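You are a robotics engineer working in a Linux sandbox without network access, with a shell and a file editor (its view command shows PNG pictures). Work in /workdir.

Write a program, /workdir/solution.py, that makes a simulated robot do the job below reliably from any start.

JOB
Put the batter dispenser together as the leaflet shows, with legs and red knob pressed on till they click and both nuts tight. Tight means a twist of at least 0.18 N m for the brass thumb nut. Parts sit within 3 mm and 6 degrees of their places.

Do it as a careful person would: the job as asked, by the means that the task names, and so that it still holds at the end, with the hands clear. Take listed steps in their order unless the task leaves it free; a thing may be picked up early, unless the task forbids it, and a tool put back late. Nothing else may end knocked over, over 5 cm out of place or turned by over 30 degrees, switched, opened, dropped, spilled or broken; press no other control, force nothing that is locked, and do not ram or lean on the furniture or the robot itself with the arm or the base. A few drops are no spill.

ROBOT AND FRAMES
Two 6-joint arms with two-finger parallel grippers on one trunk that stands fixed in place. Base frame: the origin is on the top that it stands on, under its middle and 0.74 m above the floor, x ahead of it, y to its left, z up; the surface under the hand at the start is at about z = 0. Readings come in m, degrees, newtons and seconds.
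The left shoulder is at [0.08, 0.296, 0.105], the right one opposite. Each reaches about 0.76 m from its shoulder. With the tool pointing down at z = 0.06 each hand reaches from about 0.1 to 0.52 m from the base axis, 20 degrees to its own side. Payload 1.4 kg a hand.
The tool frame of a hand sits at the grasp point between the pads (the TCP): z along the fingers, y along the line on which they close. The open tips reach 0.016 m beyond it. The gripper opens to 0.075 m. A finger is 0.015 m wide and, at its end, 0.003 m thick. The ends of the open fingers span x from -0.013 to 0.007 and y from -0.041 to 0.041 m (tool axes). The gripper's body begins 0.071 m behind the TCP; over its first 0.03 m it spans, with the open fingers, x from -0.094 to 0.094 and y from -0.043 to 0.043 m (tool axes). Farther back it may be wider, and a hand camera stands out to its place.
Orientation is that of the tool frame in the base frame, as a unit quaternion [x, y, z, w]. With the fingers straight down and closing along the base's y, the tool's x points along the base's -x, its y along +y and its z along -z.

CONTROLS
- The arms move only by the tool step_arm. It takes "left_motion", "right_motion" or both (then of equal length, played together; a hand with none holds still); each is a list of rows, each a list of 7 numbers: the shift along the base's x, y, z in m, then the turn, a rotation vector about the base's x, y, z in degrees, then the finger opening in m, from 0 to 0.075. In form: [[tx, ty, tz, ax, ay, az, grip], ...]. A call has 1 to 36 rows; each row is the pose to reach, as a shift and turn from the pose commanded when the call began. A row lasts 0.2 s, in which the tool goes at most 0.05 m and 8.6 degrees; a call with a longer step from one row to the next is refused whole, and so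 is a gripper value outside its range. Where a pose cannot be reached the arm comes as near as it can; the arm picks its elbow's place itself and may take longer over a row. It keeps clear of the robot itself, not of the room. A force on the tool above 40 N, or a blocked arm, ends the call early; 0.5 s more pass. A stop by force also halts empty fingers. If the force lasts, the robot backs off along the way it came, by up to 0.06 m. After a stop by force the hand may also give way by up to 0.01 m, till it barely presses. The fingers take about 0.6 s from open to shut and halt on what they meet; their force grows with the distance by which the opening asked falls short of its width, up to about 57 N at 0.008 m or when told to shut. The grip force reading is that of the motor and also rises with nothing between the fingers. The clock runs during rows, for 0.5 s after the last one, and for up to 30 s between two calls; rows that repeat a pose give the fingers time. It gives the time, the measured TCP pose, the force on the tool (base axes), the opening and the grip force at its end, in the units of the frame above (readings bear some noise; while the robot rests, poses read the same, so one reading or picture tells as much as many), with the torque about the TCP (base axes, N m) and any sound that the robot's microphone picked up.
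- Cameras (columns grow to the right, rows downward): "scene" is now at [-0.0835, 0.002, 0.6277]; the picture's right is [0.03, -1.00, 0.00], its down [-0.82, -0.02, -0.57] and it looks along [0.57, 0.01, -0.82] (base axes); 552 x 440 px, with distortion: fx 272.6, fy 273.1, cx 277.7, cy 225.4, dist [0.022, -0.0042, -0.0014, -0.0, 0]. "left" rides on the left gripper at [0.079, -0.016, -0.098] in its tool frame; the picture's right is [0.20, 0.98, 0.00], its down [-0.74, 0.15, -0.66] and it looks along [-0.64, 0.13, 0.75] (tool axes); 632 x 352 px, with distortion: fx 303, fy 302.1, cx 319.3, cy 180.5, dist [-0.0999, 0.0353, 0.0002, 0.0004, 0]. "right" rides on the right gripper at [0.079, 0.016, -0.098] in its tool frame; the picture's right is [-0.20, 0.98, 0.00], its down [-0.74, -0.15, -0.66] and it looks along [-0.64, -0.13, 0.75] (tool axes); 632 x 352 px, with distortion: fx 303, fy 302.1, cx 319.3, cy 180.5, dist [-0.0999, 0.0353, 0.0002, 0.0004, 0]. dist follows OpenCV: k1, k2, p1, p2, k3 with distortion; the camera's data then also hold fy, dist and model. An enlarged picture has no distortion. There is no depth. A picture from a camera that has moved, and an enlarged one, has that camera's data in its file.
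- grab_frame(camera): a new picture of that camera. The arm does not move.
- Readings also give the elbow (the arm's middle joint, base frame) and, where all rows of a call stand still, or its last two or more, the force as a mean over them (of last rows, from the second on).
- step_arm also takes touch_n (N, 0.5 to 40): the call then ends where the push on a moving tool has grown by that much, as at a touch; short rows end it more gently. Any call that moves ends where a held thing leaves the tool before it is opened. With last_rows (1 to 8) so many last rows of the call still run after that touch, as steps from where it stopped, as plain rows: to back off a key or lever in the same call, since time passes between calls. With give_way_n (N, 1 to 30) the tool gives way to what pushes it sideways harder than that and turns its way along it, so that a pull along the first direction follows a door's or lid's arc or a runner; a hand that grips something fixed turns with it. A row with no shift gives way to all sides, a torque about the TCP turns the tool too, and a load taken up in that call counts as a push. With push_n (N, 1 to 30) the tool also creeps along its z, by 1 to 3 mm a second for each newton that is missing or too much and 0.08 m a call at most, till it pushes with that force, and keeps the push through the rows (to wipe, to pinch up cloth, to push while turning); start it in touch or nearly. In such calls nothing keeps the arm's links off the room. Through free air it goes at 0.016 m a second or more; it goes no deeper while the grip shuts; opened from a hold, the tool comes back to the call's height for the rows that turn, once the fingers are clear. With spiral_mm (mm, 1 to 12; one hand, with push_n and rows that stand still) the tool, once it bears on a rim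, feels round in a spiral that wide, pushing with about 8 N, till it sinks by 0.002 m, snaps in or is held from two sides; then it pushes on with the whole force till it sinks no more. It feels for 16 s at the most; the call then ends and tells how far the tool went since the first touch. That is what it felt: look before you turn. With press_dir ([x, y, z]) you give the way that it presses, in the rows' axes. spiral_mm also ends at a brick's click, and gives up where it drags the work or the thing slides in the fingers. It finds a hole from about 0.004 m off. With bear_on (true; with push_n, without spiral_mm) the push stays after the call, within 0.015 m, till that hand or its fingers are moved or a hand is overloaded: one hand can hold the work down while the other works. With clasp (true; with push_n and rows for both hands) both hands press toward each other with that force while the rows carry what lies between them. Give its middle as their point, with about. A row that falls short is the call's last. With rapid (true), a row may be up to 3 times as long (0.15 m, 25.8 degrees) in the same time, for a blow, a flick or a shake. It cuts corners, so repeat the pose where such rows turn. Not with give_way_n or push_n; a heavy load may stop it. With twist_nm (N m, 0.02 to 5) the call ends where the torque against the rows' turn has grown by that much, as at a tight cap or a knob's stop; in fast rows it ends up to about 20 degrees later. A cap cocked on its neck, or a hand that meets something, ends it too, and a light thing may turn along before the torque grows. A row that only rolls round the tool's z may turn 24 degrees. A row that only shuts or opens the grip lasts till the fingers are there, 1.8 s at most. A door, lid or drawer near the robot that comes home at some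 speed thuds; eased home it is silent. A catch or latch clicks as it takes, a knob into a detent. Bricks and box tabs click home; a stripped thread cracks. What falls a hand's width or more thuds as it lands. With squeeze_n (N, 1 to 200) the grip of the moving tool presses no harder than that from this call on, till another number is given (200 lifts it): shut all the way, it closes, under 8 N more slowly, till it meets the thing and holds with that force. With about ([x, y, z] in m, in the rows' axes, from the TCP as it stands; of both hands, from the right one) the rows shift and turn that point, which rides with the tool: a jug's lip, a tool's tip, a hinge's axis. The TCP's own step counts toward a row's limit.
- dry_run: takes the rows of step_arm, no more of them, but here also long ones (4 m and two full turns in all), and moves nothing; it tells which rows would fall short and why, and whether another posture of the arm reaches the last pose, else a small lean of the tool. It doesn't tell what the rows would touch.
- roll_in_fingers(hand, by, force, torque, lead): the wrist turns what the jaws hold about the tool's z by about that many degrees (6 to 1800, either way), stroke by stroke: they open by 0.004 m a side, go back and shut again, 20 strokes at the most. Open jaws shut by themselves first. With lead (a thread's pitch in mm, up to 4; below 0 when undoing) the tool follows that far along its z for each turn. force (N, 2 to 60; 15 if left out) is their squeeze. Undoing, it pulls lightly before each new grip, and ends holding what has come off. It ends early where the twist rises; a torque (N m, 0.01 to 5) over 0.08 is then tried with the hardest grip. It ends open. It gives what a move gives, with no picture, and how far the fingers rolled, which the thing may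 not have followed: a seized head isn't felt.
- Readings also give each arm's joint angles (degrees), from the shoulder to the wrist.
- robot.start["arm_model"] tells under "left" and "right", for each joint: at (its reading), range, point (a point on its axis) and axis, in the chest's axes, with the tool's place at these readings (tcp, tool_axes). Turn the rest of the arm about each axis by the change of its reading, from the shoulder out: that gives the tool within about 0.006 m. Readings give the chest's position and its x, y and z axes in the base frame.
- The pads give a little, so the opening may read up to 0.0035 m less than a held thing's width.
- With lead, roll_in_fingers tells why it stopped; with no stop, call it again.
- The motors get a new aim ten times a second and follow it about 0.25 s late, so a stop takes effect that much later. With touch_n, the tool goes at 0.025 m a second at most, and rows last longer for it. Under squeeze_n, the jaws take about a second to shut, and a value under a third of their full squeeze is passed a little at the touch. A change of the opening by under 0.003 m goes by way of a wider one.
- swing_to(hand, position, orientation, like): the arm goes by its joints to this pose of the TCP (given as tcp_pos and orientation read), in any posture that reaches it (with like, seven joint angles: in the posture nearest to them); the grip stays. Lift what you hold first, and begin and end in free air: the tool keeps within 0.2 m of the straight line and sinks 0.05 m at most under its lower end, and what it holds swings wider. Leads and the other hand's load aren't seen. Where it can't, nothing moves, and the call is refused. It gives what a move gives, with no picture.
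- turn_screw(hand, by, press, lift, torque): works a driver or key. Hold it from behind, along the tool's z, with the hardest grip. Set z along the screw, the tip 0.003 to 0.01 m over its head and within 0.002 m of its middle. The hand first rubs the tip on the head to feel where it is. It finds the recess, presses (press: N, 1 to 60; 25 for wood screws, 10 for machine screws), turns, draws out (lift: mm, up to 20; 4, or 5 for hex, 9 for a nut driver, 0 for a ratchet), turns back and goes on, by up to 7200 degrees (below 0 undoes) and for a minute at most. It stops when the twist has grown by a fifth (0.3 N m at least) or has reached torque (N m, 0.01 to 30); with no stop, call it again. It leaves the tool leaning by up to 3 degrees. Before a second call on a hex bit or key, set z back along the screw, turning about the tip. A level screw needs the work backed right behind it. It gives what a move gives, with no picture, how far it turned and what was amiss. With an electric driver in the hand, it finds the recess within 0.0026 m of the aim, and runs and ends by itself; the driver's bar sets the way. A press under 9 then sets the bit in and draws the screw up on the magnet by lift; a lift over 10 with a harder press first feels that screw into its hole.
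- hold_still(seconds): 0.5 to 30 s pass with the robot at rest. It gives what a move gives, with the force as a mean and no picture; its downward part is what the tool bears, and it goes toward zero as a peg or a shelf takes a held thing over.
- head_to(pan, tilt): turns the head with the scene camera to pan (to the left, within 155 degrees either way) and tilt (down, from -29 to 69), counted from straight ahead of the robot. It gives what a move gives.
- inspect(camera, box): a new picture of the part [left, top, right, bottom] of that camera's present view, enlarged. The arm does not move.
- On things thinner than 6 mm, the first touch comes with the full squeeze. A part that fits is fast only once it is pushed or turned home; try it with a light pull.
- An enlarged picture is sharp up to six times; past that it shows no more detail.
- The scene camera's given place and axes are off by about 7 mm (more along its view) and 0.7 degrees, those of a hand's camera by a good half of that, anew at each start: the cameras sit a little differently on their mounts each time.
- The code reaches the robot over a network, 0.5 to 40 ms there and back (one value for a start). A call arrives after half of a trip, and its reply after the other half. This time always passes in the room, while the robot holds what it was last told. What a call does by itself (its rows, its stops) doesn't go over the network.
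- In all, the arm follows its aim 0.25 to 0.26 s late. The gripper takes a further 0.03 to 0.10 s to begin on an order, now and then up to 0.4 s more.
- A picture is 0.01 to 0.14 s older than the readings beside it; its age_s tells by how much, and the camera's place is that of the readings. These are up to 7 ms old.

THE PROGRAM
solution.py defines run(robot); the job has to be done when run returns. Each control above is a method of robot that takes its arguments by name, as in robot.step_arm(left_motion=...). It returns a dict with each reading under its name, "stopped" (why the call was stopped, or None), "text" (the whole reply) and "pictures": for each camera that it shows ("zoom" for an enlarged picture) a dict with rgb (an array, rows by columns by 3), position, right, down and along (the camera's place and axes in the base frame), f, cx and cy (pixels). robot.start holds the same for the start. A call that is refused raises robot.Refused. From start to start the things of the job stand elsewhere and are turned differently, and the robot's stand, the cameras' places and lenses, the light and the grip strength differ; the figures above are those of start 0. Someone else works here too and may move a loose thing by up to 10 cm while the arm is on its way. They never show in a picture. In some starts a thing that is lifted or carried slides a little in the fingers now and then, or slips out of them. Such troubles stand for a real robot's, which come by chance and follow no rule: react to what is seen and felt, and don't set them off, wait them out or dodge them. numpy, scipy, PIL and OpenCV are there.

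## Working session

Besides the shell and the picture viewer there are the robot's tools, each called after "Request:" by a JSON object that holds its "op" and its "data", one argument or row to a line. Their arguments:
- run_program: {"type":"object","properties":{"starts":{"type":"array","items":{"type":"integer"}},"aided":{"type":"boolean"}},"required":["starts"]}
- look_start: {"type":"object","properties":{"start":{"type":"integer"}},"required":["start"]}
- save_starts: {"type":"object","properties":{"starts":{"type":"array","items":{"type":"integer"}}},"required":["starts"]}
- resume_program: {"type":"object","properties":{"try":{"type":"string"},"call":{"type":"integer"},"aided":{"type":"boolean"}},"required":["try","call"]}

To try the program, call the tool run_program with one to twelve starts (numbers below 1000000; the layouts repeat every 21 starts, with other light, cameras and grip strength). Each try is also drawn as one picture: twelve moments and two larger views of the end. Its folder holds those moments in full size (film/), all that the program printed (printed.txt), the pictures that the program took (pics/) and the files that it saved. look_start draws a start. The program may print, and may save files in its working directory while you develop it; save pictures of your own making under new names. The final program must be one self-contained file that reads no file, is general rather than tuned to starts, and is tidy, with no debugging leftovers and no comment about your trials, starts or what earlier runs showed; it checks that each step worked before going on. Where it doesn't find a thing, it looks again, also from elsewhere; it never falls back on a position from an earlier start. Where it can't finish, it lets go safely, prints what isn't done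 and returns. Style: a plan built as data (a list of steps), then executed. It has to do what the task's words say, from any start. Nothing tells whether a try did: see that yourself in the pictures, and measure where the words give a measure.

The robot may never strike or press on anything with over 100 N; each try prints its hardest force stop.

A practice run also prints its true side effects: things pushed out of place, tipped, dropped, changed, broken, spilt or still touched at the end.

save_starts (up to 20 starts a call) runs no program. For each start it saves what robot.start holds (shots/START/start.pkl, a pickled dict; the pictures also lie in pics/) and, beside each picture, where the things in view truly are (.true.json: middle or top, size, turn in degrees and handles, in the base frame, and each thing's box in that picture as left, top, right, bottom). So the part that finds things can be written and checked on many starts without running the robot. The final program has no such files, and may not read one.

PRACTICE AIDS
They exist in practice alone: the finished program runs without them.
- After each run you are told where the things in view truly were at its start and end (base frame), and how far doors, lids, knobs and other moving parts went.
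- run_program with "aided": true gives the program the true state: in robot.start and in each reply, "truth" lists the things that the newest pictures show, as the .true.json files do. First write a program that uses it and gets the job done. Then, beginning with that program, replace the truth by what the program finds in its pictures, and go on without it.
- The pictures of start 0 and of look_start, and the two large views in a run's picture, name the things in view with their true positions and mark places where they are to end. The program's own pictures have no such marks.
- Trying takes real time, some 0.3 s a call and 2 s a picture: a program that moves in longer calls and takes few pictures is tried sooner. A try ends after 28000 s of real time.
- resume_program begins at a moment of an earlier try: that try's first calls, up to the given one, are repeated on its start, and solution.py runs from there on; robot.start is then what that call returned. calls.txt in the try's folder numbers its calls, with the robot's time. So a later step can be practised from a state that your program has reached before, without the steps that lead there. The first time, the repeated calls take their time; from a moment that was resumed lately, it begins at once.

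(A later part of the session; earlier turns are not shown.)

View /workdir/runs/045_start117/film.png

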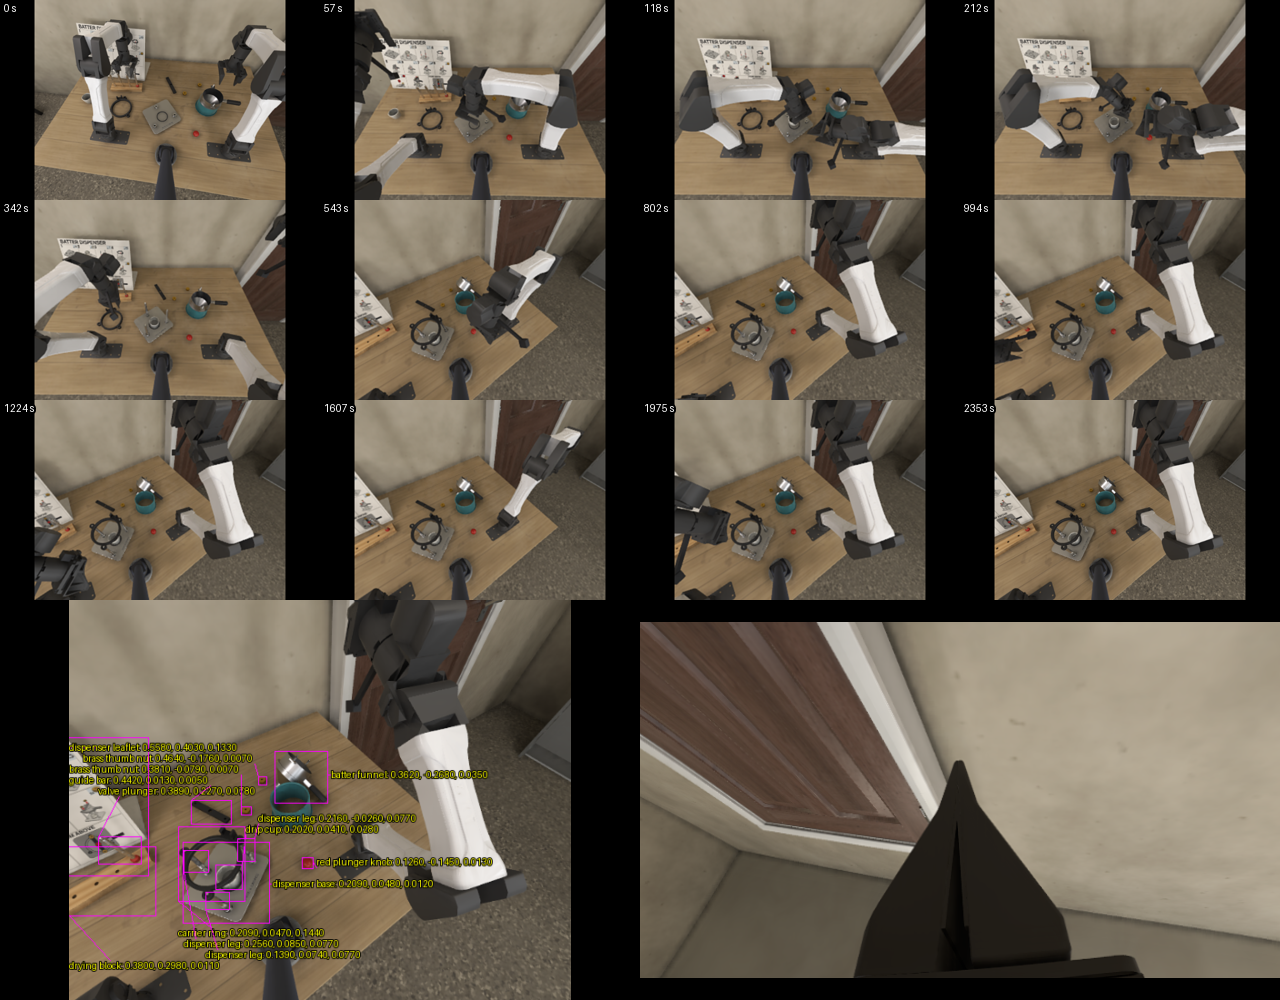

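View /workdir/runs/045_start122/film.png

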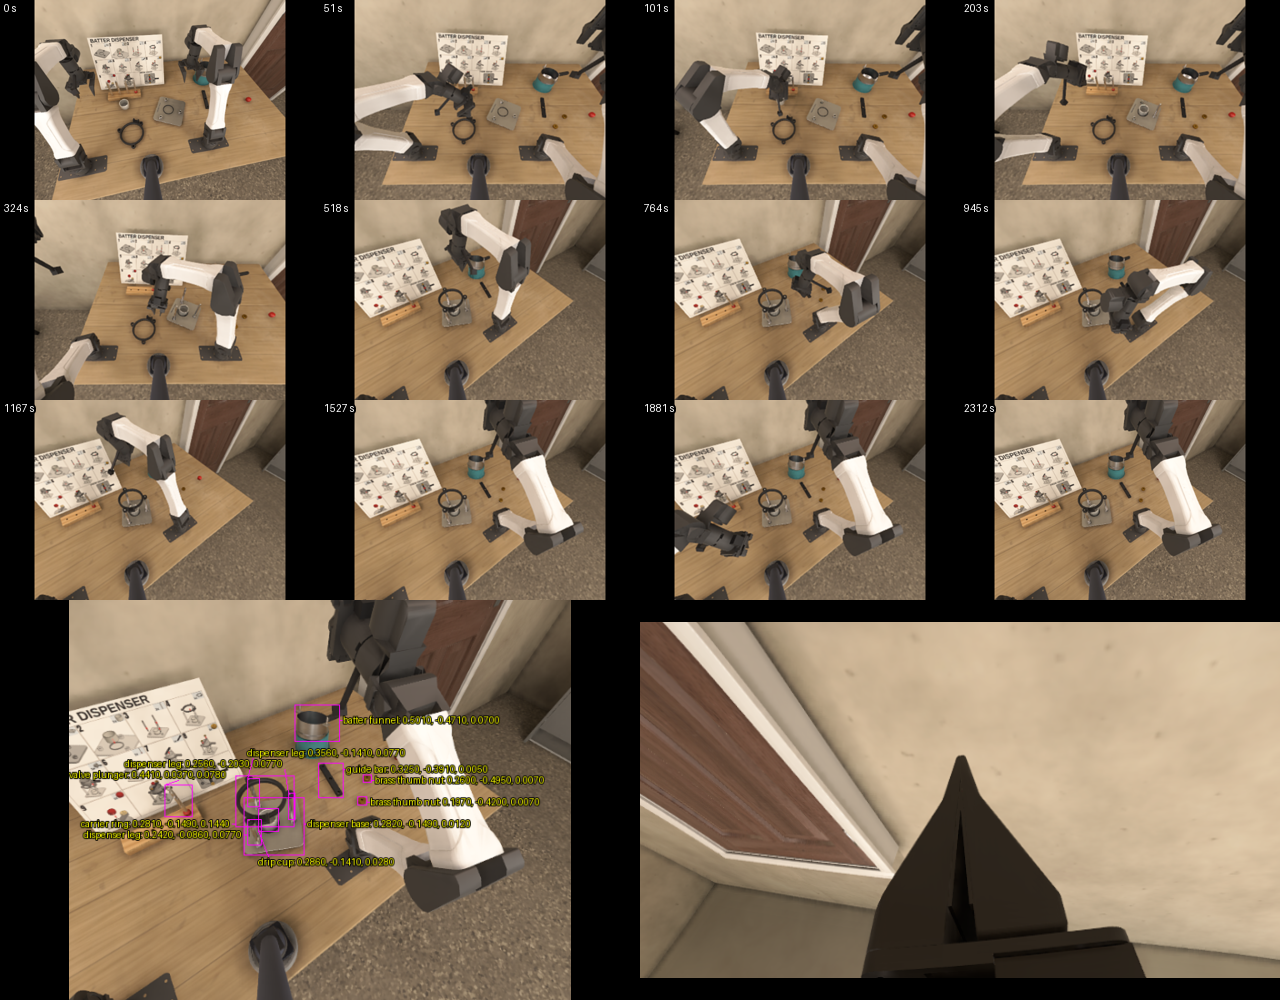

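```bash
cd /workdir && sed -n 420,860p solution.py
```

```text
                          ball_row((-3, 1.6, 13.4, 1.8), (-23, 3.3, -13, 3.5), 7),
                          ball_row((-4, 2.5, 2, 2.5), (-10, 3.5, -13, 3.5), 3),
                          ball_row((1, 6, -22, 6.5), (-5, 13, -54, 13), 4),
                          ball_row((-14, 5.5, -22, 5.5), (-29, 12, -54, 12), 4),
                          ball_row((-29, 5, -22, 5), (-54, 11, -54, 11), 4),
                          ball_row((-72, 11, -64, 13), (-84, 11, -68, 12), 2)])
HAND_BALLS = np.vstack([ball_row((-76, y, -84, 20), (-12, y, -84, 20), 4) for y in (-26, 0, 26)]
                       + [ball_row((-44, 0, -112, 31), (-44, 0, -170, 31), 3)])
CAMERA_BALLS = np.vstack([ball_row((79, -16, -98, 13), (88, -18, -109, 14), 2),
                          ball_row((66, -14, -116, 10), (0, -5, -138, 10), 5)])
LINK_BALLS = (ball_row((0, 0, 60, 45), (0, 0, 264, 55), 5),
              ball_row((-55, 0, 40, 50), (-60, 0, 245, 42), 6),
              np.array([(0, 0, 30, 40), (-45, 0, 60, 36), (-78, 0, 74, 44)]) * MM)
FEET = [tube(0, 50, 0, 60, at=(-5, 0), weight=0)] \
    + [tube(0, 48, 0, 140, at=(60, y), weight=0) for y in (300, -300)] \
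    + [box((10, 92), (y - 102, y + 102), (0, 6), weight=0) for y in (300, -300)]
MAST = Hull([(x + dx, y, z) for x, z in ((0, 60), (-170, 620)) for dx in (-22, 22) for y in (-22, 22)], weight=0)
WALL = box((730, 800), (-1000, 1000), (0, 1000), weight=0)


# ---------------------------------------------------------------- fitting shapes to pictures

FAINT_EDGE = 0.012
Sight = namedtuple("Sight", "T score info")


def camera_pose(picture):
    u, _, vt = np.linalg.svd(np.array([picture["right"], picture["down"], picture["along"]]).T)
    return pose(picture["position"], u @ vt)


class View:
    """A picture without distortion, taken from camera pose T."""

    def __init__(self, picture, T):
        self.rgb, self.T, self.f = picture["rgb"], T, picture["f"]
        self.centre = np.array([picture["cx"], picture["cy"]])
        self.size = np.array(self.rgb.shape[1::-1])
        light = np.log(cv2.GaussianBlur(self.rgb.astype(np.float32), (0, 0), 0.9) + 25)
        r, g, b = cv2.split(cv2.GaussianBlur(light, (0, 0), 0.8))
        planes = np.dstack([light @ np.float32([0.3, 0.5, 0.2]), 1.5 * (r - b), 1.5 * (r + b - 2 * g)])
        self.gx, self.gy = cv2.Sobel(planes, -1, 1, 0, scale=1 / 8), cv2.Sobel(planes, -1, 0, 1, scale=1 / 8)
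        self.field = None

    def pixel(self, P):
        """Pixel of points given in the camera's frame."""
        return P[..., :2] / P[..., 2:] * self.f + self.centre

    def outline(self, solids, T, blockers=(), gap=5):
        """Edge points, in their own frame, that solids at pose T show in this view."""
        eye = apply(inv(T), self.T[:3, 3])
        step = max(gap * min(norm(eye - s.centre) for s in solids) / self.f, 0.4 * MM)
        e = joined([s.edges(eye, step) for s in solids if s.weight])
        P = apply(inv(self.T) @ T, e.point)
        uv = self.pixel(P)
        seen = (e.weight > 0) & (P[:, 2] > 0.02) & (uv > 3).all(1) & (uv < self.size - 4).all(1)
        lifted = e.point + 0.2 * MM * e.outward
        for s in solids:
            seen[seen] = ~s.hides(lifted[seen], eye)
        lifted = apply(T, lifted)
        for s in blockers:
            seen[seen] = ~s.hides(lifted[seen], self.T[:3, 3])
        broadside = 2 * norm(np.cross(e.along, unit(e.point - eye)), axis=1)
        return Edges(*(a[seen] for a in e._replace(weight=e.weight * broadside.clip(0.05, 1))))

    def project(self, e, T):
        """Pixels of edge points, their outward normals, and how a twist of T moves them along those."""
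        C = inv(self.T) @ T
        P = apply(C, e.point)
        uv = self.pixel(P)
        t = unit(self.pixel(apply(C, e.point + 1e-4 * e.along)) - uv)
        n = np.c_[t[:, 1], -t[:, 0]]
        n[((self.pixel(apply(C, e.point + 1e-4 * e.outward)) - uv) * n).sum(1) < 0] *= -1
        g = np.c_[n, -(n * P[:, :2]).sum(1) / P[:, 2]] * self.f / P[:, 2:] @ C[:3, :3]
        return uv, n, np.c_[g, np.cross(e.point, g)]

    def match(self, uv, n, dark, reach):
        """Offset along each normal to the likeliest edge, and how clear and sharp that edge is (0 to 1)."""
        k = np.arange(-reach - 3, reach + 3.01, 0.5)
        at = (uv[:, None] + k[:, None] * n[:, None]).astype(np.float32)
        gx, gy = (cv2.remap(g, at[..., 0], at[..., 1], cv2.INTER_LINEAR) for g in (self.gx, self.gy))
        across, along = gx * n[:, None, :1] + gy * n[:, None, 1:], gy * n[:, None, :1] - gx * n[:, None, 1:]
        a, b = (across ** 2).sum(2), (along ** 2).sum(2)
        clear = np.clip((a - 3 * b) / (a + b + FAINT_EDGE ** 2), 0, 1)
        clear[dark[:, None] * across[..., 0] < 0] *= 0.1
        m = np.sqrt(a)
        beside = np.minimum(np.roll(m, 5, 1), np.roll(m, -5, 1))
        clear *= np.clip(1.8 * (1 - beside / (m + 1e-9)), 0, 1)
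        peak = (m >= np.roll(m, 1, 1)) & (m > np.roll(m, -1, 1)) & (abs(k) <= reach + 0.5)
        merit = peak * clear * m ** 0.35 * np.exp(-0.5 * (k / reach) ** 2)
        i, j = np.arange(len(uv)), merit.argmax(1)
        left, middle, right = m[i, j - 1], m[i, j], m[i, j + 1]
        fine = np.clip(0.25 * (left - right) / (left - 2 * middle + right - 1e-9), -0.25, 0.25)
        return k[j] + fine, clear[i, j] * (merit.max(1) > 0)

    def slide(self, e, T, reach, count):
        """The best places for an outline that slides over the picture, as (merit, pose)."""
        if self.field is None:
            xx, yy, xy = (self.gx ** 2).sum(2), (self.gy ** 2).sum(2), (self.gx * self.gy).sum(2)
            total = xx + yy + (1.5 * FAINT_EDGE) ** 2
            field = np.dstack([(xx - yy) / total, 2 * xy / total, self.gx[..., 0] / total ** 0.5,
                               self.gy[..., 0] / total ** 0.5])
            self.field = cv2.GaussianBlur(field, (0, 0), 1.5)[::2, ::2]
        uv, n, _ = self.project(e, T)
        c = apply(inv(self.T) @ T, e.point.mean(0))
        r = int(reach * self.f / c[2] / 2) + 1
        field = cv2.copyMakeBorder(self.field, r, r + 1, r, r + 1, cv2.BORDER_CONSTANT)
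        wanted = np.c_[n[:, 0] ** 2 - n[:, 1] ** 2, 2 * n[:, 0] * n[:, 1], n * e.dark[:, None]]
        weight = e.weight / ((n @ n.T) ** 8 @ e.weight + 0.05 * e.weight.sum()) ** 0.7
        wanted *= (weight / (1 + 0.5 * e.dark) / weight.sum())[:, None]
        merit = np.zeros((2 * r + 1, 2 * r + 1), np.float32)
        for (u, v), w in zip(np.round(uv / 2).astype(int), wanted.astype(np.float32)):
            merit += field[v:v + 2 * r + 1, u:u + 2 * r + 1] @ w
        peaks = np.argwhere(merit >= cv2.dilate(merit, np.ones((7, 7), np.uint8)))
        for v, u in sorted(peaks, key=lambda p: -merit[p[0], p[1]])[:count]:
            to = c + np.array([u - r, v - r, 0]) * 2 * c[2] / self.f
            yield merit[v, u], self.T @ pose(R=align(c, to)) @ inv(self.T) @ T

    def refine(self, solids, T, guess, cover, blockers=(), reaches=(6, 4, 3, 2, 2), gap=5):
        """Pulls the pose T onto the picture's edges, held by the prior (guess, cover).
        All edges may lie a little too far out or in; that bias is fitted along with the pose."""
        prior = np.linalg.inv(cover)
        for reach in reaches:
            e = self.outline(solids, T, blockers, gap)
            if len(e.point) < 12:
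                return Sight(guess, 0.0, np.zeros((6, 6)))
            uv, n, J = self.project(e, T)
            d, clear = self.match(uv, n, e.dark, reach)
            slop = max(1.0, 0.2 * MM * self.f / norm(apply(T, e.point.mean(0)) - self.T[:3, 3]))
            left, off = d, untwist(inv(guess) @ T)
            for scale in (reach, reach / 2, reach / 4, reach / 4):
                w = clear * e.weight / (1 + (left / scale) ** 2) ** 2 / (4 * max(scale, 0.7) ** 2)
                share = w / (w.sum() + (0.4 * slop) ** -2)
                weighted = (J - share @ J) * w[:, None]
                info = weighted.T @ J
                x = np.linalg.solve(info + prior, weighted.T @ d - prior @ off)
                left = d - J @ x - share @ (d - J @ x)
            T = T @ twist(x)
        return Sight(T, np.average(clear * np.exp(-0.5 * ((d - J @ x) / slop) ** 2), weights=e.weight), info)

    def shrunk(self, factor):
        rgb = cv2.resize(self.rgb, None, fx=1 / factor, fy=1 / factor, interpolation=cv2.INTER_AREA)
        cx, cy = (self.centre + 0.5) / factor - 0.5
        return View({"rgb": rgb, "f": self.f / factor, "cx": cx, "cy": cy}, self.T)

    def places(self, solids, guesses, reach, blockers, count):
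        """The likeliest poses up to `reach` beside the guessed ones, each with its guess."""
        found = []
        for T in guesses:
            e = self.outline(solids, T, blockers, gap=3)
            if len(e.point) >= 12:
                found += [(merit, start, T) for merit, start in self.slide(e, T, reach, count)]
        return [place[1:] for place in sorted(found, key=lambda p: -p[0])[:count]]

    def locate(self, solids, guesses, cover, reach, blockers=(), tries=3):
        """Finds solids up to `reach` beside one of the guessed poses: first in a coarse picture,
        then in this one, where the best fit is shaken out of any false hold along its long edges."""
        def best(view, starts, *settings):
            fits = [(view.refine(solids, T, guess, cover, blockers, *settings), guess) for T, guess in starts]
            return sorted(fits, key=lambda f: -merit_of(*f, cover))

        uv = self.project(self.outline(solids, guesses[0], blockers), guesses[0])[0]
        if len(uv) < 12:
            return Sight(guesses[0], 0.0, np.zeros((6, 6)))
        coarse = self.shrunk(np.clip(round(norm(uv - uv.mean(0), axis=1).max() / 70), 1, 3))
        rough = best(coarse, coarse.places(solids, guesses, reach, blockers, tries), (5, 3, 2), 3)
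        sight, guess = best(self, [(s.T, T) for s, T in rough[:2]] + [(guesses[0], guesses[0])])[0]
        shaken = best(self, [(T, guess) for T, _ in self.places(solids, [sight.T], min(reach, 0.007), blockers, 3)])
        return max([sight] + [s for s, _ in shaken], key=lambda s: merit_of(s, guess, cover))

    def evidence(self, solids, T, blockers):
        """How much more of the solids' outline lies on edges than chance would have it."""
        e = self.outline(solids, T, blockers, gap=3)
        if len(e.point) < 12:
            return 0.0
        d, clear = self.match(*self.project(e, T)[:2], e.dark, 2)
        return (clear * np.exp(-0.5 * (d / 1.5) ** 2) - 0.2) @ e.weight

    def best_turn(self, solids, sight, cover, blockers):
        """Tries a sight turned all round its axis, since what is nearly round fits fairly at any turn."""
        coarse, poses = self.shrunk(2), turned(sight.T, range(0, 360, 3))
        evidence = np.array([coarse.evidence(solids, T, blockers) for T in poses])
        peaks = np.flatnonzero((evidence >= np.roll(evidence, 1)) & (evidence >= np.roll(evidence, -1)))
        others = [self.refine(solids, poses[i], poses[i], cover, blockers)
                  for i in sorted(peaks, key=lambda i: -evidence[i])[:4]]
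        return max([sight] + others, key=lambda s: self.evidence(solids, s.T, blockers) * (1.1 if s is sight else 1))

    def depths(self, T, step):
        """Pose T, and the same a step nearer to the camera and a step farther from it."""
        return [pose(k * step * unit(T[:3, 3] - self.T[:3, 3])) @ T for k in (0, -1, 1)]

    def floor(self, T, height=0.0):
        """Pose T stood upright and slid along the line of sight to the given height."""
        eye, ray = self.T[:3, 3], T[:3, 3] - self.T[:3, 3]
        return pose(eye + ray * (height - eye[2]) / ray[2], rz(heading(T[:3, 0])))


def merit_of(sight, guess, cover):
    """A sight's score, less a share of its squared distance from the guess in standard deviations."""
    off = untwist(inv(guess) @ sight.T)
    return sight.score - 0.008 * off @ np.linalg.solve(cover, off)


def turned(T, angles):
    return [T @ pose(R=rz(a)) for a in angles]


def carried(cover, T):
    """A covariance given in frame T, as seen from the frame that T is given in."""
    return adjoint(T) @ cover @ adjoint(T).T


def blurred(info, cover):
    """Information that is left once noise of the given covariance is added."""
    return info @ np.linalg.inv(np.eye(6) + cover @ info)


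def fuse(guess, cover, sights):
    """The pose that agrees best with a prior and with several sights."""
    terms = [Sight(guess, 1.0, np.linalg.inv(cover))] + list(sights)
    T = guess
    for _ in range(4):
        pull = sum(s.info @ untwist(inv(s.T) @ T) for s in terms)
        T = T @ twist(-np.linalg.solve(sum(s.info for s in terms), pull))
    return T


# ---------------------------------------------------------------- the robot

OPEN = 0.075
ROW_SHIFT, ROW_TURN, ROWS_PER_CALL = 0.04, 8.0, 36
JOINT_WEIGHT = np.array([1, 1, 0.8, 0.5, 0.4, 0.25])
JOINT_STIFFNESS = np.radians([80, 80, 80, 10, 10, 10])  # N m per degree


class Camera:
    """Takes enlarged pictures round a point."""

    def __init__(self, rig, name):
        self.rig, self.name = rig, name
        self.lens = rig.state["pictures"][name]
        self.size = np.array(self.lens["rgb"].shape[1::-1])

    def spot(self, point):
        """Pixel of a point in the full picture, and its depth."""
        c = apply(inv(self.pose()), point)
        depth = max(c[2], 0.01)
        ray = c[:2] / depth
        squared = min(ray @ ray, 1.5)
        k1, k2 = self.lens.get("dist", (0, 0))[:2]
        centre = np.array([self.lens["cx"], self.lens["cy"]])
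        return centre + ray * (1 + k1 * squared + k2 * squared ** 2) * self.lens["f"], depth

    def look(self, point, width):
        """A view that is at least `width` wide and high at the point."""
        uv, depth = self.spot(point)
        half = self.size / 2 * np.clip(width * self.lens["f"] / depth / self.size.min(), 1 / 6, 1)
        uv = np.clip(uv, half, self.size - half)
        frame = [int(round(v)) for v in np.r_[uv - half, uv + half]]
        picture = self.rig.call("inspect", camera=self.name, box=frame)["pictures"]["zoom"]
        self.note(camera_pose(picture))
        return View(picture, self.pose())

    def whole(self):
        return Camera.look(self, apply(self.pose(), UP), 9)


class Head(Camera):
    """The scene camera; `error` leads from its given pose to its true one."""

    def __init__(self, rig):
        super().__init__(rig, "scene")
        self.given, self.error, self.pan = camera_pose(self.lens), pose(), None

    def pose(self):
        return self.given @ self.error

    def note(self, given):
        self.given = given

    def turn(self, pan):
        """Turns the head and returns its whole view."""
        if pan != self.pan:
            self.rig.call("head_to", pan=float(pan), tilt=56.0)
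            self.pan = pan
        return self.whole()

    def look(self, point, width):
        uv, depth = self.spot(point)
        if min(*uv, *(self.size - uv)) < min(0.4 * width * self.lens["f"] / depth, 60):
            self.turn(35 * np.sign(point[1]) * (abs(point[1]) > 0.25))
        return super().look(point, width)


class Arm(Camera):
    """An arm with its hand camera. Its true pose is that of the read joint angles plus constant
    offsets, shifted as a whole; `error` holds these nine numbers, `local` what they miss just here."""

    def __init__(self, rig, name, side):
        super().__init__(rig, name)
        self.side, self.error, self.local = side, np.zeros(9), pose()
        self.read = self.aim = self.reading()
        self.given_mount = self.mount = inv(self.read) @ camera_pose(self.lens)
        self.opening, self.held, self.grip = OPEN, None, None
        self.records, self.barred, self.trail, self.balked = [], [], [], False

    def value(self, name):
        return self.rig.state[f"{self.name}_{name}"]

    def reading(self):
        return pose(self.value("tcp_pos"), Rotation.from_quat(self.value("orientation")).as_matrix())

    def note(self, given):
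        self.read = given @ inv(self.given_mount)

    def q(self):
        return joints(self.side, self.read)

    def frames(self, q, error=None):
        error = self.error if error is None else error
        shift = self.local @ pose(error[6:])
        return [shift @ T for T in chain(self.side, q + error[:6])]

    def tool(self):
        return self.frames(self.q())[3]

    def aimed(self):
        return self.frames(joints(self.side, self.aim))[3]

    def pose(self):
        return self.tool() @ self.mount

    def solve(self, T):
        """Joint readings that bring the tool truly to pose T."""
        return joints(self.side, inv(self.local @ pose(self.error[6:])) @ T) - self.error[:6]

    def hand(self, opening):
        """Balls that fill the hand, in the tool's frame."""
        finger = FINGER_BALLS + [0, opening / 2, 0, 0]
        return np.vstack([finger, finger * [1, -1, 1, 1], HAND_BALLS, CAMERA_BALLS * [1, self.side, 1, 1]])

    def balls(self, q, opening):
        """Balls that fill the arm's links, and balls that fill the hand."""
        *links, tool = self.frames(q)
        return np.vstack([*map(placed, links, LINK_BALLS)]), placed(tool, self.hand(opening))

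    def blockers(self, camera):
        """What of this arm may hide things from a camera."""
        links, hand = self.balls(self.q(), self.opening)
        body = hand[2 * len(FINGER_BALLS):]
        rough = [Balls(links[:len(LINK_BALLS[0])])] if camera is self else [Balls(links), Balls(body)]
        return rough + moved(fingers(self.value("gripper_width")) + [PALM], self.tool())

    def learn(self, sight, T):
        """Refits the error to all sights so far; this one is of something known to stand at T."""
        self.records.append((self.q(), inv(self.pose()) @ sight.T, T, sight.info))
        spread = np.r_[2, 2, 2, 4, 4, 4, 0.015, 0.015, 0.015]

        def misfit(error):
            return np.array([untwist(inv(T) @ self.frames(q, error)[3] @ self.mount @ seen)
                             for q, seen, T, _ in self.records])

        weights = np.array([blurred(info, doubt(0.5, 0.15)) for *_, info in self.records])
        for _ in range(3):
            off = misfit(self.error)
            J = np.dstack([(misfit(self.error + d) - off) * 1e3 for d in np.diag(spread * 1e-3)])
            w = weights / (1 + np.einsum("ni,nij,nj->n", off, weights, off) / 30)[:, None, None] ** 0.5
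            normal = np.einsum("nia,nij,njb->ab", J, w, J) + np.eye(9)
            pull = np.einsum("nia,nij,nj->a", J, w, off) + self.error / spread
            self.error = self.error - np.linalg.solve(normal, pull) * spread

    def send(self, poses, openings=None, **options):
        """Plays poses, given as the arm reads them, as rows; tells whether a twist has ended them."""
        openings = [self.opening] * len(poses) if openings is None else openings
        for first in range(0, len(poses), ROWS_PER_CALL):
            part = list(zip(poses, openings))[first:first + ROWS_PER_CALL]
            rows = [[*map(float, between(self.aim, T)), float(opening)] for T, opening in part]
            reply = self.rig.call("step_arm", **{self.name + "_motion": rows}, **options)
            self.read, (self.aim, self.opening) = self.reading(), part[-1]
            short = next((key for key in reply if key.startswith(self.name + " hand")), None)
            why, self.balked = reply["stopped"] or short, bool(short)
            self.trail.append(self.read)
            if why:
                self.aim = self.read
                if "torque grew" in why:
                    return True
                self.barred.append(joints(self.side, poses[-1]))
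                raise Setback(why)
        return False

    def retreat(self):
        """Goes back a little the way it came: close to its own body, the robot may refuse any other."""
        far = [T for T in self.trail if norm(between(T, self.read)[:3]) > 0.03]
        self.send(line(self.aim, far[-1])[:2])

    def trust(self, q):
        """1 for joint readings far from those on the way to which the arm was once stopped, 0 at those."""
        return np.nanmin([1] + [norm((q - bad) * JOINT_WEIGHT) / 25 for bad in self.barred])

    def follow(self, qs, speed=1.0, **options):
        """Goes through joint readings that lie close together, easing in and out."""
        qs = np.array([joints(self.side, self.aim), *qs])
        if np.isnan(qs).any():
            raise Setback(f"the {self.name} arm can't reach there")
        poses = [chain(self.side, q)[3] for q in qs]
        steps = np.array([between(A, B) for A, B in zip(poses, poses[1:])])
        lengths = np.max([norm(steps[:, :3], axis=1) / ROW_SHIFT, norm(steps[:, 3:], axis=1) / ROW_TURN,
                          abs(np.diff(qs, axis=0)).max(1) / 12], axis=0)
        way = np.r_[0, np.cumsum(lengths + 1e-9)]
        count = int(way[-1] / speed) + 3
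        pace = np.minimum(np.minimum(np.arange(1, count + 1), np.arange(count, 0, -1)) / 2.5, 1)
        marks = np.cumsum(pace) / pace.sum() * way[-1]
        rows = np.array([np.interp(marks, way, column) for column in qs.T]).T
        return self.send([chain(self.side, q)[3] for q in rows], **options)

    def glide(self, T, speed=0.4, **options):
        """Moves the tool along a straight line to its true pose T."""
        return self.follow([self.solve(P) for P in line(self.aimed(), T, 0.01, 3)], speed, **options)

    def shift(self, T, speed=0.25, **options):
        """Like glide, but keeps the offset by which the soft arm now stands beside its aim."""
        return self.glide(shifted(self.aimed(), between(self.tool(), T)), speed, **options)

    def bear(self, T, force):
        """Aims so that the soft arm, kept at T by what it holds, presses that straight down with a force.
        An aim that is simply lower would press sideways as well."""
        q = self.solve(T)
        levers = [((self.frames(q + d)[3] - T) @ self.grip)[2, 3] / np.radians(0.01) for d in 0.01 * np.eye(6)]
        self.follow(np.linspace(joints(self.side, self.aim), q - force * np.array(levers) / JOINT_STIFFNESS, 5), 0.2)

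    def settle(self, T, within=1.2 * MM):
        """Corrects the aim until the tool has come to rest at T, but doesn't force it there."""
        start = self.aim
        for _ in range(5):
            off = between(self.tool(), T)
            if norm(off[:3]) < within and norm(off[3:]) < 0.5:
                break
            if norm(between(start, shifted(self.aim, off))[:3]) > 0.012 or norm(off[3:]) > 6:
                self.barred.append(self.q())
                raise Setback(f"something is in the {self.name} hand's way")
            self.send([shifted(self.aim, 0.9 * off)] * 3)
```

```bash
cd /workdir && sed -n 860,1330p solution.py
```

```text
            self.send([shifted(self.aim, 0.9 * off)] * 3)

    def jaws(self, opening, **options):
        self.send([self.aim] * 2, [opening] * 2, **options)


class Rig:
    """The robot and its latest readings."""

    def __init__(self, robot):
        self.robot, self.state, self.heard = robot, dict(robot.start), ""
        self.head = Head(self)
        self.arms = [Arm(self, "left", 1), Arm(self, "right", -1)]

    def call(self, control, **arguments):
        try:
            reply = getattr(self.robot, control)(**arguments)
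        except self.robot.Refused as refusal:
            raise Setback(str(refusal))
        self.state.update(reply)
        self.heard += str(reply.get("heard", ""))
        return reply

    def clicked(self):
        return "snap" in self.heard or "click" in self.heard

    def other(self, arm):
        return self.arms[arm is self.arms[0]]


# ---------------------------------------------------------------- the table and the ways over it

PARKED = np.array([15, -48, 108, 15, 0, 0])
# The robot keeps its hands, as it reads them, well away from its body: a gap there counts as less room.
SHYNESS = np.array([(-50, 5, 45, 55), (-50, 3, 15, 60)]) * MM
RIDES_ON = {"leg": "block", "plunger": "block", "funnel": "rest"}


class Thing:
    """Something at pose T. It is not `sure` while it has been missed there and not yet found again;
    once found again it has `strayed`, and may have fallen over."""

    def __init__(self, kind, T, fitted=False):
        self.kind, self.part, self.T, self.fitted = kind, kind, T, fitted
        self.sure, self.strayed, self.tight = True, False, False

    def solids(self):
        return moved(SHAPES[self.kind], self.T)


@lru_cache(None)
def skin(kind):
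    """Points about a centimetre apart on the surface of a part."""
    points = np.vstack([s.edges(np.array([1, 0, 0.5]), 0.01)[0] for s in SHAPES[kind]])
    return points[np.unique(np.round(points / 0.01), axis=0, return_index=True)[1]]


def gaps(balls, solids, far=0.06):
    """Distance, up to `far`, from each ball to the nearest of the solids."""
    flat = balls.reshape(-1, 4)
    gap = np.full(len(flat), far)
    for s in solids:
        near = ((flat[:, :3] - s.centre) ** 2).sum(1) < (s.radius + flat[:, 3] + gap.clip(0)) ** 2
        if near.any():
            gap[near] = np.minimum(gap[near], s.distance(flat[near, :3]) - flat[near, 3])
    return gap.reshape(balls.shape[:-1])


def above_table(balls):
    return balls[..., 2] - balls[..., 3]


class Table:
    """What is known to be on the table, and moves that keep clear of it."""

    def __init__(self, rig):
        self.rig, self.things = rig, []
        self.random = np.random.default_rng(0)

    def all(self, kind, fitted=None):
        return [t for t in self.things if t.part == kind and fitted in (None, t.fitted)]

    def solids(self, without=()):
        for arm in self.rig.arms:
            if arm.held:
                arm.held.T = arm.tool() @ arm.grip
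        return [s for t in self.things if t not in without for s in t.solids()]

    def blockers(self, camera, without=()):
        without = [*without, *(t for t in self.things if not t.sure)]
        return self.solids(without) + FEET + [s for arm in self.rig.arms for s in arm.blockers(camera)]

    def group(self, thing):
        """A thing that stands on the table, followed by those that it carries."""
        held = [arm.held for arm in self.rig.arms]

        def carrier(t):
            under = self.all("base" if t.fitted else RIDES_ON.get(t.kind))
            rides = under and t not in held and lean(t.T) < 20 \
                and (t.fitted or abs(apply(inv(under[0].T), t.T[:3, 3])[1]) < 0.01 and t.T[2, 3] < 0.02)
            return under[0] if rides else t

        foot = carrier(thing)
        return [foot] + [t for t in self.things if carrier(t) is foot and t is not foot]

    def miss(self, thing):
        for t in self.group(thing):
            t.sure = False
        return Setback(f"the {thing.kind} is not where it was")

    def clearance(self, arm, qs, opening, without=(), close=(), other=None):
        """Room that an arm and its load have at each of the joint readings, and the room between
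        its fingers and the table or the `close` solids, which they are meant to come near."""
        links, hand = map(np.array, zip(*(arm.balls(q, opening) for q in qs)))
        read = np.array([placed(chain(arm.side, q)[3], arm.hand(opening)) for q in qs])
        count = 2 * len(FINGER_BALLS) if close else 0
        if arm.held and arm.held not in without:
            load = np.array([apply(arm.frames(q)[3] @ arm.grip, skin(arm.held.kind)) for q in qs])
            hand = np.concatenate([hand, np.dstack([load, np.full(load.shape[:2], 2 * MM)])], axis=1)
        partner = self.rig.other(arm)
        things = self.solids([*without, arm.held, partner.held if other is not None else None]) + [MAST, WALL]
        things += [Balls(b) for b in partner.balls(partner.q() if other is None else other, partner.opening)]
        upper = links[:, None, :len(LINK_BALLS[0])]
        own = norm(hand[:, :, None, :3] - upper[..., :3], axis=3) - hand[:, :, None, 3] - upper[..., 3]
        body = np.concatenate([links[:, 2:], hand[:, count:]], axis=1)
        shy = np.interp(gaps(read, FEET + [MAST]).min(1), *SHYNESS)
        room = np.min([gaps(hand[:, :count + 1], things).min(1), gaps(body, things + list(close)).min(1),
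                       above_table(body).min(1), 2 * gaps(hand, FEET).min(1), shy, 2 * own.min((1, 2))], axis=0)
        tips = hand[:, :count + 1]
        return room, np.minimum(gaps(tips, close), above_table(tips)).min(1)

    def escape(self, arm, q):
        """Joint readings along the best short way from q into the open, on which nothing comes closer."""
        T, shares = arm.frames(q)[3], np.linspace(0, 1, 17)
        ways = [[arm.solve(P @ pose(-0.16 * k * UP * back)) for k in shares for P in [raised(T, 0.16 * k * up)]]
                for up, back in ((1, 0), (0.7, 0.5), (0, 1))]
        ways += [q + np.outer(45 * shares, [0, *way, 0, 0]) for way in ((-1, 0, 0), (-1, 0.5, 0), (0, -1, 0))]
        best = (-1, [q])
        for qs in map(np.array, ways):
            qs = qs[np.minimum.accumulate([*map(slack, qs)]) >= min(3, slack(q) - 1)]
            room = self.clearance(arm, qs, arm.opening)[0]
            value = np.where(np.minimum.accumulate(room) > min(room[0] - 2 * MM, 0.02), room.clip(None, 0.052), -1)
            value -= 0.0003 * np.arange(len(qs))
            if value.max() > best[0]:
                best = (value.max(), qs[:value.argmax() + 1])
        return best[1]

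    def route(self, arm, goal):
        """Joint readings along a clear way to the goal, which keeps its distance between its ends."""
        first, last = self.escape(arm, arm.q()), self.escape(arm, goal)[::-1]
        ends = np.array([first[-1], last[0]])
        tips = np.array([chain(arm.side, q)[3][:3, 3] for q in ends])
        given = self.clearance(arm, ends, arm.opening)[0] - 3 * MM
        least = min(3, slack(ends[0]) - 1, slack(ends[1]) - 1)

        def free(qs, margin):
            away = norm(np.array([chain(arm.side, q)[3][:3, 3] for q in qs])[:, None] - tips, axis=2)
            need = np.minimum(margin, (given + 4 * margin * away).min(1))
            return (self.clearance(arm, qs, arm.opening)[0] >= need) & (np.array([*map(slack, qs)]) >= least)

        def leg(a, b):
            return np.linspace(a, b, int(norm((b - a) * JOINT_WEIGHT) / 2.5) + 3)[1:]

        lifts = [end + k * np.array([0, *way, 0, 0]) for end in ends for k in (10, 25)
                 for way in ((-1, 0, 0), (0, -1, 0), (-1, 0.5, 0), (-1, 1, -1))]
        for margin, count in ((0.045, 20), (0.03, 40), (0.015, 60)):
            mix = self.random.uniform(-0.3, 1.3, (count, 1)).clip(0, 1)
            scatter = self.random.normal([0, -18, -5, -10, 0, 0], [12, 15, 15, 18, 15, 15], (count, 6))
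            nodes = np.vstack([lifts, ends[0] + mix * (ends[1] - ends[0]) + scatter])
            nodes = np.vstack([ends, nodes[free(nodes, margin)]])
            cost, checked = norm((nodes[:, None] - nodes) * JOINT_WEIGHT, axis=2) + 5, set()
            for _ in range(4 * count):
                before, way = dijkstra(cost, indices=0, return_predecessors=True)[1], [1]
                while way[0] > 0:
                    way.insert(0, before[way[0]])
                if way[0] < 0:
                    break
                for i, j in zip(way, way[1:]):
                    if (i, j) not in checked and not free(leg(nodes[i], nodes[j]), margin).all():
                        cost[i, j] = cost[j, i] = np.inf
                        break
                    checked.add((i, j))
                else:
                    return np.vstack([first, *(leg(nodes[i], nodes[j]) for i, j in zip(way, way[1:])), last])
        raise Setback(f"no clear way for the {arm.name} arm")

    def go(self, arm, goal):
        if slack(goal) < 0:
            raise Setback(f"out of the {arm.name} arm's reach")
        if abs(goal - arm.q()).max() > 2.5:
            arm.aim = arm.read
            arm.follow(self.route(arm, goal), 0.7 if arm.held else 1.0)
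            arm.local, arm.aim = pose(), arm.read

    def reach(self, arm, T):
        """Takes the tool to a pose elsewhere, where the arm's present local correction doesn't apply."""
        self.go(arm, arm.solve(arm.local @ T))

    def park(self, arm):
        self.go(arm, parked(arm))


def parked(arm):
    return PARKED * [arm.side, 1, 1, 1, 1, 1.0]


# ---------------------------------------------------------------- choosing grasps

Handling = namedtuple("Handling", "grasps turns width opening lift")
Site = namedtuple("Site", "T lift")
Hold = namedtuple("Hold", "merit arm grasp turns")
ROUND = range(0, 360, 10)
TILTS = (-24, -12, 0, 12, 20, 28, 34, 40, 45, 49, 54, 60, 68)
BACK_OFF = pose([0, 0, -0.045])


def side_grasps(height, pad, offsets=(0,), tilts=TILTS):
    """Tool poses, in a part's frame, that take it from both sides."""
    return [tool_pose(np.array([x, 0, height]) * MM, 0, tilt, np.array(pad) * MM) for x in offsets for tilt in tilts]


def wall_grasps(radius, height, pad, angles):
    """Tool poses that pinch a round wall."""
    return [tool_pose(rz(a) @ [radius * MM, 0, height * MM], a + way, tilt, np.array(pad) * MM)
            for a in angles for way in (90, -90) for tilt in TILTS]


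HANDLING = {
    "cup": Handling(side_grasps(24, (0, 0, 6)), ROUND, 0.054, OPEN, 0.015),
    "leg": Handling(side_grasps(62, (-3, 0, 2)), ROUND, 0.012, 0.024, 0.03),
    "ring": Handling(wall_grasps(57.5, 9.3, (2, 0, 10.5), (28, 45, 62, 118, 133, 148, 163, 178, 232, 247, 262,
                                                          277, 292, 307)), (0,), 0.009, 0.026, 0.02),
    "funnel": Handling(wall_grasps(51.4, 108, (0, 0, 5), (20, 35, 50, 62, 118, 130, 145, 160, 180, 200, 215, 230,
                                                         242, 298, 310, 325, 340)), (0,), 0.002, 0.022, 0.09),
    "plunger": Handling(side_grasps(127, (-1, 0, 4)), ROUND, 0.010, 0.024, 0.035),
    "bar": Handling(side_grasps(9, (2, 0, 10.5), (-55, -25, 0, 25)), (0, 180), 0.020, 0.044, 0.015),
    "nut": Handling(side_grasps(10.3, (1.5, 0, 10)), ROUND, 0.026, 0.044, 0.015),
    "knob": Handling(side_grasps(13, (0, 0, 8)), ROUND, 0.030, 0.048, 0.015),
    "nut on its head": Handling(side_grasps(9.3, (1.5, 0, 10), tilts=(45, 49)), ROUND, 0.026, 0.04, 0.015),
    "nut on its rim": Handling([pose(R=rz(turn)) @ T for T in side_grasps(20.5, (1.5, 0, 10), tilts=TILTS[:8])
                                for turn in (0, 180)], (0,), 0.012, 0.026, 0.015),
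    "bar on its side": Handling(side_grasps(17.5, (2, 0, 10.5), (-25, 0, 25), TILTS[:8]), (0, 180), 0.01, 0.023, 0.015),
}
# Grasps near the ends of the bar, for passing it from hand to hand.
GIVING = side_grasps(9, (2, 0, 10.5), (-55,), (20, 28, 34, 40, 45))
TAKING = side_grasps(6, (2, 0, 8), (-37, -25), (49, 54, 60, 68, 76))


def tilt_of(grasp):
    return np.degrees(np.arctan2(-grasp[2, 0], -grasp[2, 2]))


def rate(table, arm, thing, site, grasps, turns):
    """Merit of each grasp of a thing at a site, for each turn about its axis; below 0 it can't be done."""
    merit, cells, qs = np.full((len(grasps), len(turns)), -1.0), [], []
    for i, grasp in enumerate(grasps):
        for j, turn in enumerate(turns):
            at = site.T @ pose(R=rz(turn)) @ grasp
            if slack(arm.solve(at)) > 3:
                way = [arm.solve(P) for P in (at, at @ BACK_OFF, raised(at, site.lift))]
                if min(map(slack, way)) > 3:
                    cells.append((i, j))
                    qs += way
    if cells:
        close = [t for t in table.things if t is not thing and (t.fitted or t.kind in ("block", "rest"))]
        solids, handling = [s for t in close for s in t.solids()], HANDLING[thing.kind]
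        room, fine = table.clearance(arm, qs, handling.opening, close + [thing],
                                     solids + moved(SHAPES[thing.kind], site.T), parked(table.rig.other(arm)))
        room, fine, spare = (np.reshape(v, (-1, 3)).min(1) for v in (room, fine, [*map(slack, qs)]))
        shut = np.array([arm.balls(q, handling.width)[1][:2 * len(FINGER_BALLS)] for q in qs[::3]])
        fine = np.minimum(fine, gaps(shut, solids).min(1))
        worst = np.min([(room - 3 * MM) / (12 * MM), (fine - 0.3 * MM) / MM, (spare - 3) / 8], axis=0)
        tilt = np.array([tilt_of(grasps[i]) for i, _ in cells])
        bonus = spare.clip(0, 40) / 400 + 3 * room.clip(0, 0.04) + (70 - abs(tilt - 10)) / 200
        trust = np.reshape([*map(arm.trust, qs)], (-1, 3)).min(1)
        merit[tuple(np.transpose(cells))] = np.where(worst > 0, worst.clip(0, 1) * (0.7 + bonus) * trust, -1)
    return merit


def best_hold(table, thing, sites, arms, grasps=None):
    """The arm and grasp that serve best at all the sites, with the turn to take at each."""
    grasps, turns = grasps or HANDLING[thing.kind].grasps, HANDLING[thing.kind].turns
    best = Hold(0, None, None, None)
    for arm in arms:
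        left, merits = np.arange(len(grasps)), []
        for site in sites:
            merits.append(np.full((len(grasps), len(turns)), -1.0))
            merits[-1][left] = rate(table, arm, thing, site, [grasps[i] for i in left], turns)
            left = left[merits[-1][left].max(1) > 0]
        each = np.max(merits, axis=2)
        total = 0.8 * each.min(0) + 0.2 * each.mean(0)
        i = total.argmax()
        if each[:, i].min() > 0 and total[i] > best.merit:
            best = Hold(total[i], arm, grasps[i], [turns[m[i].argmax()] for m in merits])
    return best


# ---------------------------------------------------------------- finding things

# Colours as bounds on brightness, red over green and green over blue (logarithms, less the table's).
COLOURS = {
    "red": ((-9, 0.4, -9), (9, 9, 9)),
    "brass": ((-9, -0.05, 0.3), (9, 0.35, 9)),
    "teal": ((-9, -9, -9), (9, -0.4, 9)),
    "grey": ((-0.65, -0.3, -0.5), (9, -0.075, -0.1)),
    "dark": ((-9, -0.3, -9), (-0.6, 0.2, 0.25)),
}
# How a thing shows from above: a band of colour round a short line, at some height (millimetres).
Mark = namedtuple("Mark", "colour height line inner outer turns width")
MARKS = {
    "base": Mark("grey", 10, 0, 0, 85, ROUND, 250),
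    "block": Mark("red", 27, 0, 0, 9, ROUND, 360),
    "rest": Mark("teal", 25, 0, 0, 40, (0,), 260),
    "ring": Mark("dark", 8, 0, 52, 63, ROUND, 200),
    "cup": Mark("grey", 20, 0, 0, 28, (0,), 100),
    "bar": Mark("dark", 7, 62, 0, 10, (-7, 0, 7), 190),
    "nut": Mark("brass", 9, 0, 0, 12, (0,), 70),
    "knob": Mark("red", 14, 0, 0, 14, (0,), 70),
}
CELL = 2.5 * MM
GRID = np.stack(np.meshgrid(np.arange(-0.04, 0.72, CELL), np.arange(-0.8, 0.8, CELL), indexing="ij"), axis=2)
LEGS_IN_BLOCK = [pose([x * MM, 0, 10 * MM]) for x in BLOCK_HOLES[:3]]
PLUNGER_IN_BLOCK = pose([BLOCK_HOLES[3] * MM, 0, 4 * MM])
COUNT = {"leg": 3, "nut": 2}
TOPPLING = ("nut", "bar")
ON_TABLE = doubt((15, 15, 5), (0.5, 0.5, 8))
NOOKS = np.array(list(product(np.arange(0.02, 0.65, 0.025), np.arange(-0.7, 0.71, 0.025), [0.01])))
SEEN, FOUND = 0.36, 0.42


def from_above(view, height):
    """The view's colours on the level grid at a height; NaN where the view doesn't reach."""
    c = apply(inv(view.T), np.dstack([GRID, np.full(GRID.shape[:2], height)]))
    uv = np.where(c[..., 2:] > 0.02, view.pixel(c), -9).astype(np.float32)
    r, g, b = cv2.split(np.log(view.rgb.astype(np.float32) + 8))
    return cv2.remap(np.dstack([(r + g + b) / 3, r - g, g - b]), uv[..., 0], uv[..., 1], cv2.INTER_LINEAR,
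                     borderValue=(np.nan,) * 3)


def bare_table(view, blockers):
    """The table's colour, from the free spots nearest to its middle; None if the view shows too few."""
    points = np.pad(GRID[::8, ::8].reshape(-1, 2), ((0, 0), (0, 1)), constant_values=MM)
    colours, away = from_above(view, 0)[::8, ::8].reshape(-1, 3), points - [0.32, 0, 0]
    free = ~np.isnan(colours[:, 0]) & (abs(away) < [0.3, 0.65, 1]).all(1)
    for s in blockers:
        free[free] = ~s.hides(points[free], view.T[:3, 3])
    nearest = np.argsort(norm(away[free], axis=1))[:free.sum() // 2]
    return np.median(colours[free][nearest], axis=0) if len(nearest) > 15 else None


def likeness(view, mark, bare):
    """How much each cell of the grid looks like the middle of a mark, and at which turn."""
    colours = from_above(view, mark.height * MM) - bare
    low, high = COLOURS[mark.colour]
    mask = ((colours > low) & (colours < high)).all(2).astype(np.float32)
    ticks = np.arange(-50, 51) * CELL / MM
    turns, maps = range(0, 180, 10) if mark.line else (0,), []
    for turn in turns:
        x, y = np.moveaxis(np.stack(np.meshgrid(ticks, ticks, indexing="ij"), axis=2) @ rz(turn)[:2, :2], 2, 0)
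        d = np.hypot((abs(x) - mark.line).clip(0), y)
        out = np.maximum(d - mark.outer, mark.inner - d)
        band, flank = out <= 0, (out > 5 + mark.outer / 6) & (out < 18 + mark.outer / 6)
        maps.append(cv2.filter2D(mask, -1, band / band.sum() - flank / flank.sum()))
    return np.max(maps, axis=0), np.array(turns)[np.argmax(maps, axis=0)]


def surroundings(view, bare):
    """How much of what lies round each cell of the grid is bare table."""
    return cv2.blur((abs(from_above(view, 0) - bare) < (0.45, 0.12, 0.15)).all(2).astype(np.float32), (81, 81))


def hidden(point, eye, blockers):
    return any(s.hides(np.array([point]), eye)[0] for s in blockers)


def shown(view, points, blockers, far):
    """Which of the points lie in plain view, with some room round them, no farther off than `far`."""
    eye, c = view.T[:3, 3], apply(inv(view.T), points)
    uv = view.pixel(c)
    plain = (c[:, 2] > 0.02) & (norm(c, axis=1) < far) & (uv > 20).all(1) & (uv < view.size - 20).all(1)
    for s, turn in product(blockers, (0, 120, 240)):
        plain[plain] = ~s.hides(points[plain] + 0.012 * rz(turn)[0], eye)
    return plain


def find_turned(view, solids, guesses, cover, reach, blockers):
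    """Finds something that may be turned any way: first its place, then, from there, its turn again.
    Returns None if it is not there, or too much of it is hidden to tell."""
    sight = view.locate(solids, guesses, cover, reach, blockers, tries=5)
    if len(guesses) == len(ROUND) and sight.score > 0.25:
        sight = view.best_turn(solids, sight, cover, blockers)
    shown, whole = (len(view.outline(solids, sight.T, b).point) for b in (blockers, ()))
    return sight if sight.score > FOUND and shown > 0.45 * whole else None


def find_lying(view, part, T, cover, reach, blockers):
    """Tries each way in which a part may lie near pose T; returns the likeliest kind and its sight."""
    kinds = [part] + [kind for kind in FALLEN if kind.startswith(part)]
    sights = {kind: find_turned(view, SHAPES[kind], turned(T, ROUND if "rim" in kind else MARKS[part].turns), cover,
                                reach, blockers) for kind in kinds}
    return max(sights.items(), key=lambda item: item[1].score + 0.04 * (item[0] == part) if item[1] else 0)


class Survey:
    """Keeps the table's list of things up to date."""

    def __init__(self, table):
        self.table, self.head = table, table.rig.head

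    def missing(self, kinds):
        return [kind for kind in kinds if sum(t.sure for t in self.table.all(kind)) < COUNT.get(kind, 1)]

    def glance(self):
        self.sweep(self.head, self.head.turn(0))

    def update(self, wanted):
        """Looks over the table, and with the hands' cameras too while some of the wanted things are missing."""
        table = self.table
        ready = [arm for arm in table.rig.arms if arm.records]
        for arm in ready:
            if self.missing(wanted):
                self.sweep(arm, arm.whole())
        if ready and not self.missing(wanted):
            return
        for arm in table.rig.arms:
            table.park(arm)
        nooks = unseen = NOOKS[gaps(np.pad(NOOKS, ((0, 0), (0, 1))), table.blockers(self.head)) > 0.015]
        for pan in (0, 35, -35):
            view = self.head.turn(pan)
            self.sweep(self.head, view)
            if not self.missing([*MARKS, *wanted]):
                return
            unseen = unseen[~shown(view, unseen, table.blockers(self.head), 1.2)]
        for points, arm in product((unseen, nooks), ready[::-1]):
            self.search(arm, points[points[:, 1] * arm.side > -0.05], wanted)

    def search(self, arm, points, wanted):
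        """Takes a hand's camera round until it has seen the points of the table, the largest patches first."""
        table = self.table
        while len(points) and self.missing(wanted):
            apart = norm(points[:, None] - points, axis=2)
            i = (apart < 0.12).sum(1).argmax()
            point, points = points[i], points[apart[i] > 0.04]
            found = viewpoints(arm, point, (0, 40, -40, 80, -80, 120, -120), (0, 35, -35), (0.4, 0.3, 0.23))
            q = next((q for q in found if has_view(table, arm, q, point)), None)
            if q is not None:
                table.go(arm, q)
                view = arm.whole()
                self.sweep(arm, view)
                points = points[~shown(view, points, table.blockers(arm), 0.55)]
        table.park(arm)

    def sweep(self, camera, view):
        """Notes which things have left their places in this view, and looks for those that are missing."""
        table = self.table
        bare = bare_table(view, table.blockers(camera))
        for kind, mark in MARKS.items():
            standing = [t for t in table.all(kind, False) if t.sure and all(t is not a.held for a in table.rig.arms)]
            if bare is None or not (standing and camera is self.head or self.missing([kind])):
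                continue
            like, turns = likeness(view, mark, bare)
            for thing in standing if camera is self.head else ():
                self.confirm(view, thing, like)
            blockers = table.blockers(camera)
            likely = (like > 0.22) & (surroundings(view, bare) > 0.15)
            peaks = np.argwhere(likely & (like >= cv2.dilate(like, np.ones((13, 13), np.uint8))))
            spots = [(np.r_[GRID[i, j], mark.height * MM], turns[i, j])
                     for i, j in sorted(peaks, key=lambda p: -like[p[0], p[1]])[:40]]
            for point, turn in [s for s in spots if not hidden(s[0], view.T[:3, 3], blockers)][:6]:
                if self.missing([kind]) and all(norm(t.T[:2, 3] - point[:2]) > 0.02 for t in table.all(kind) if t.sure):
                    self.examine(camera, kind, point, turn)
```

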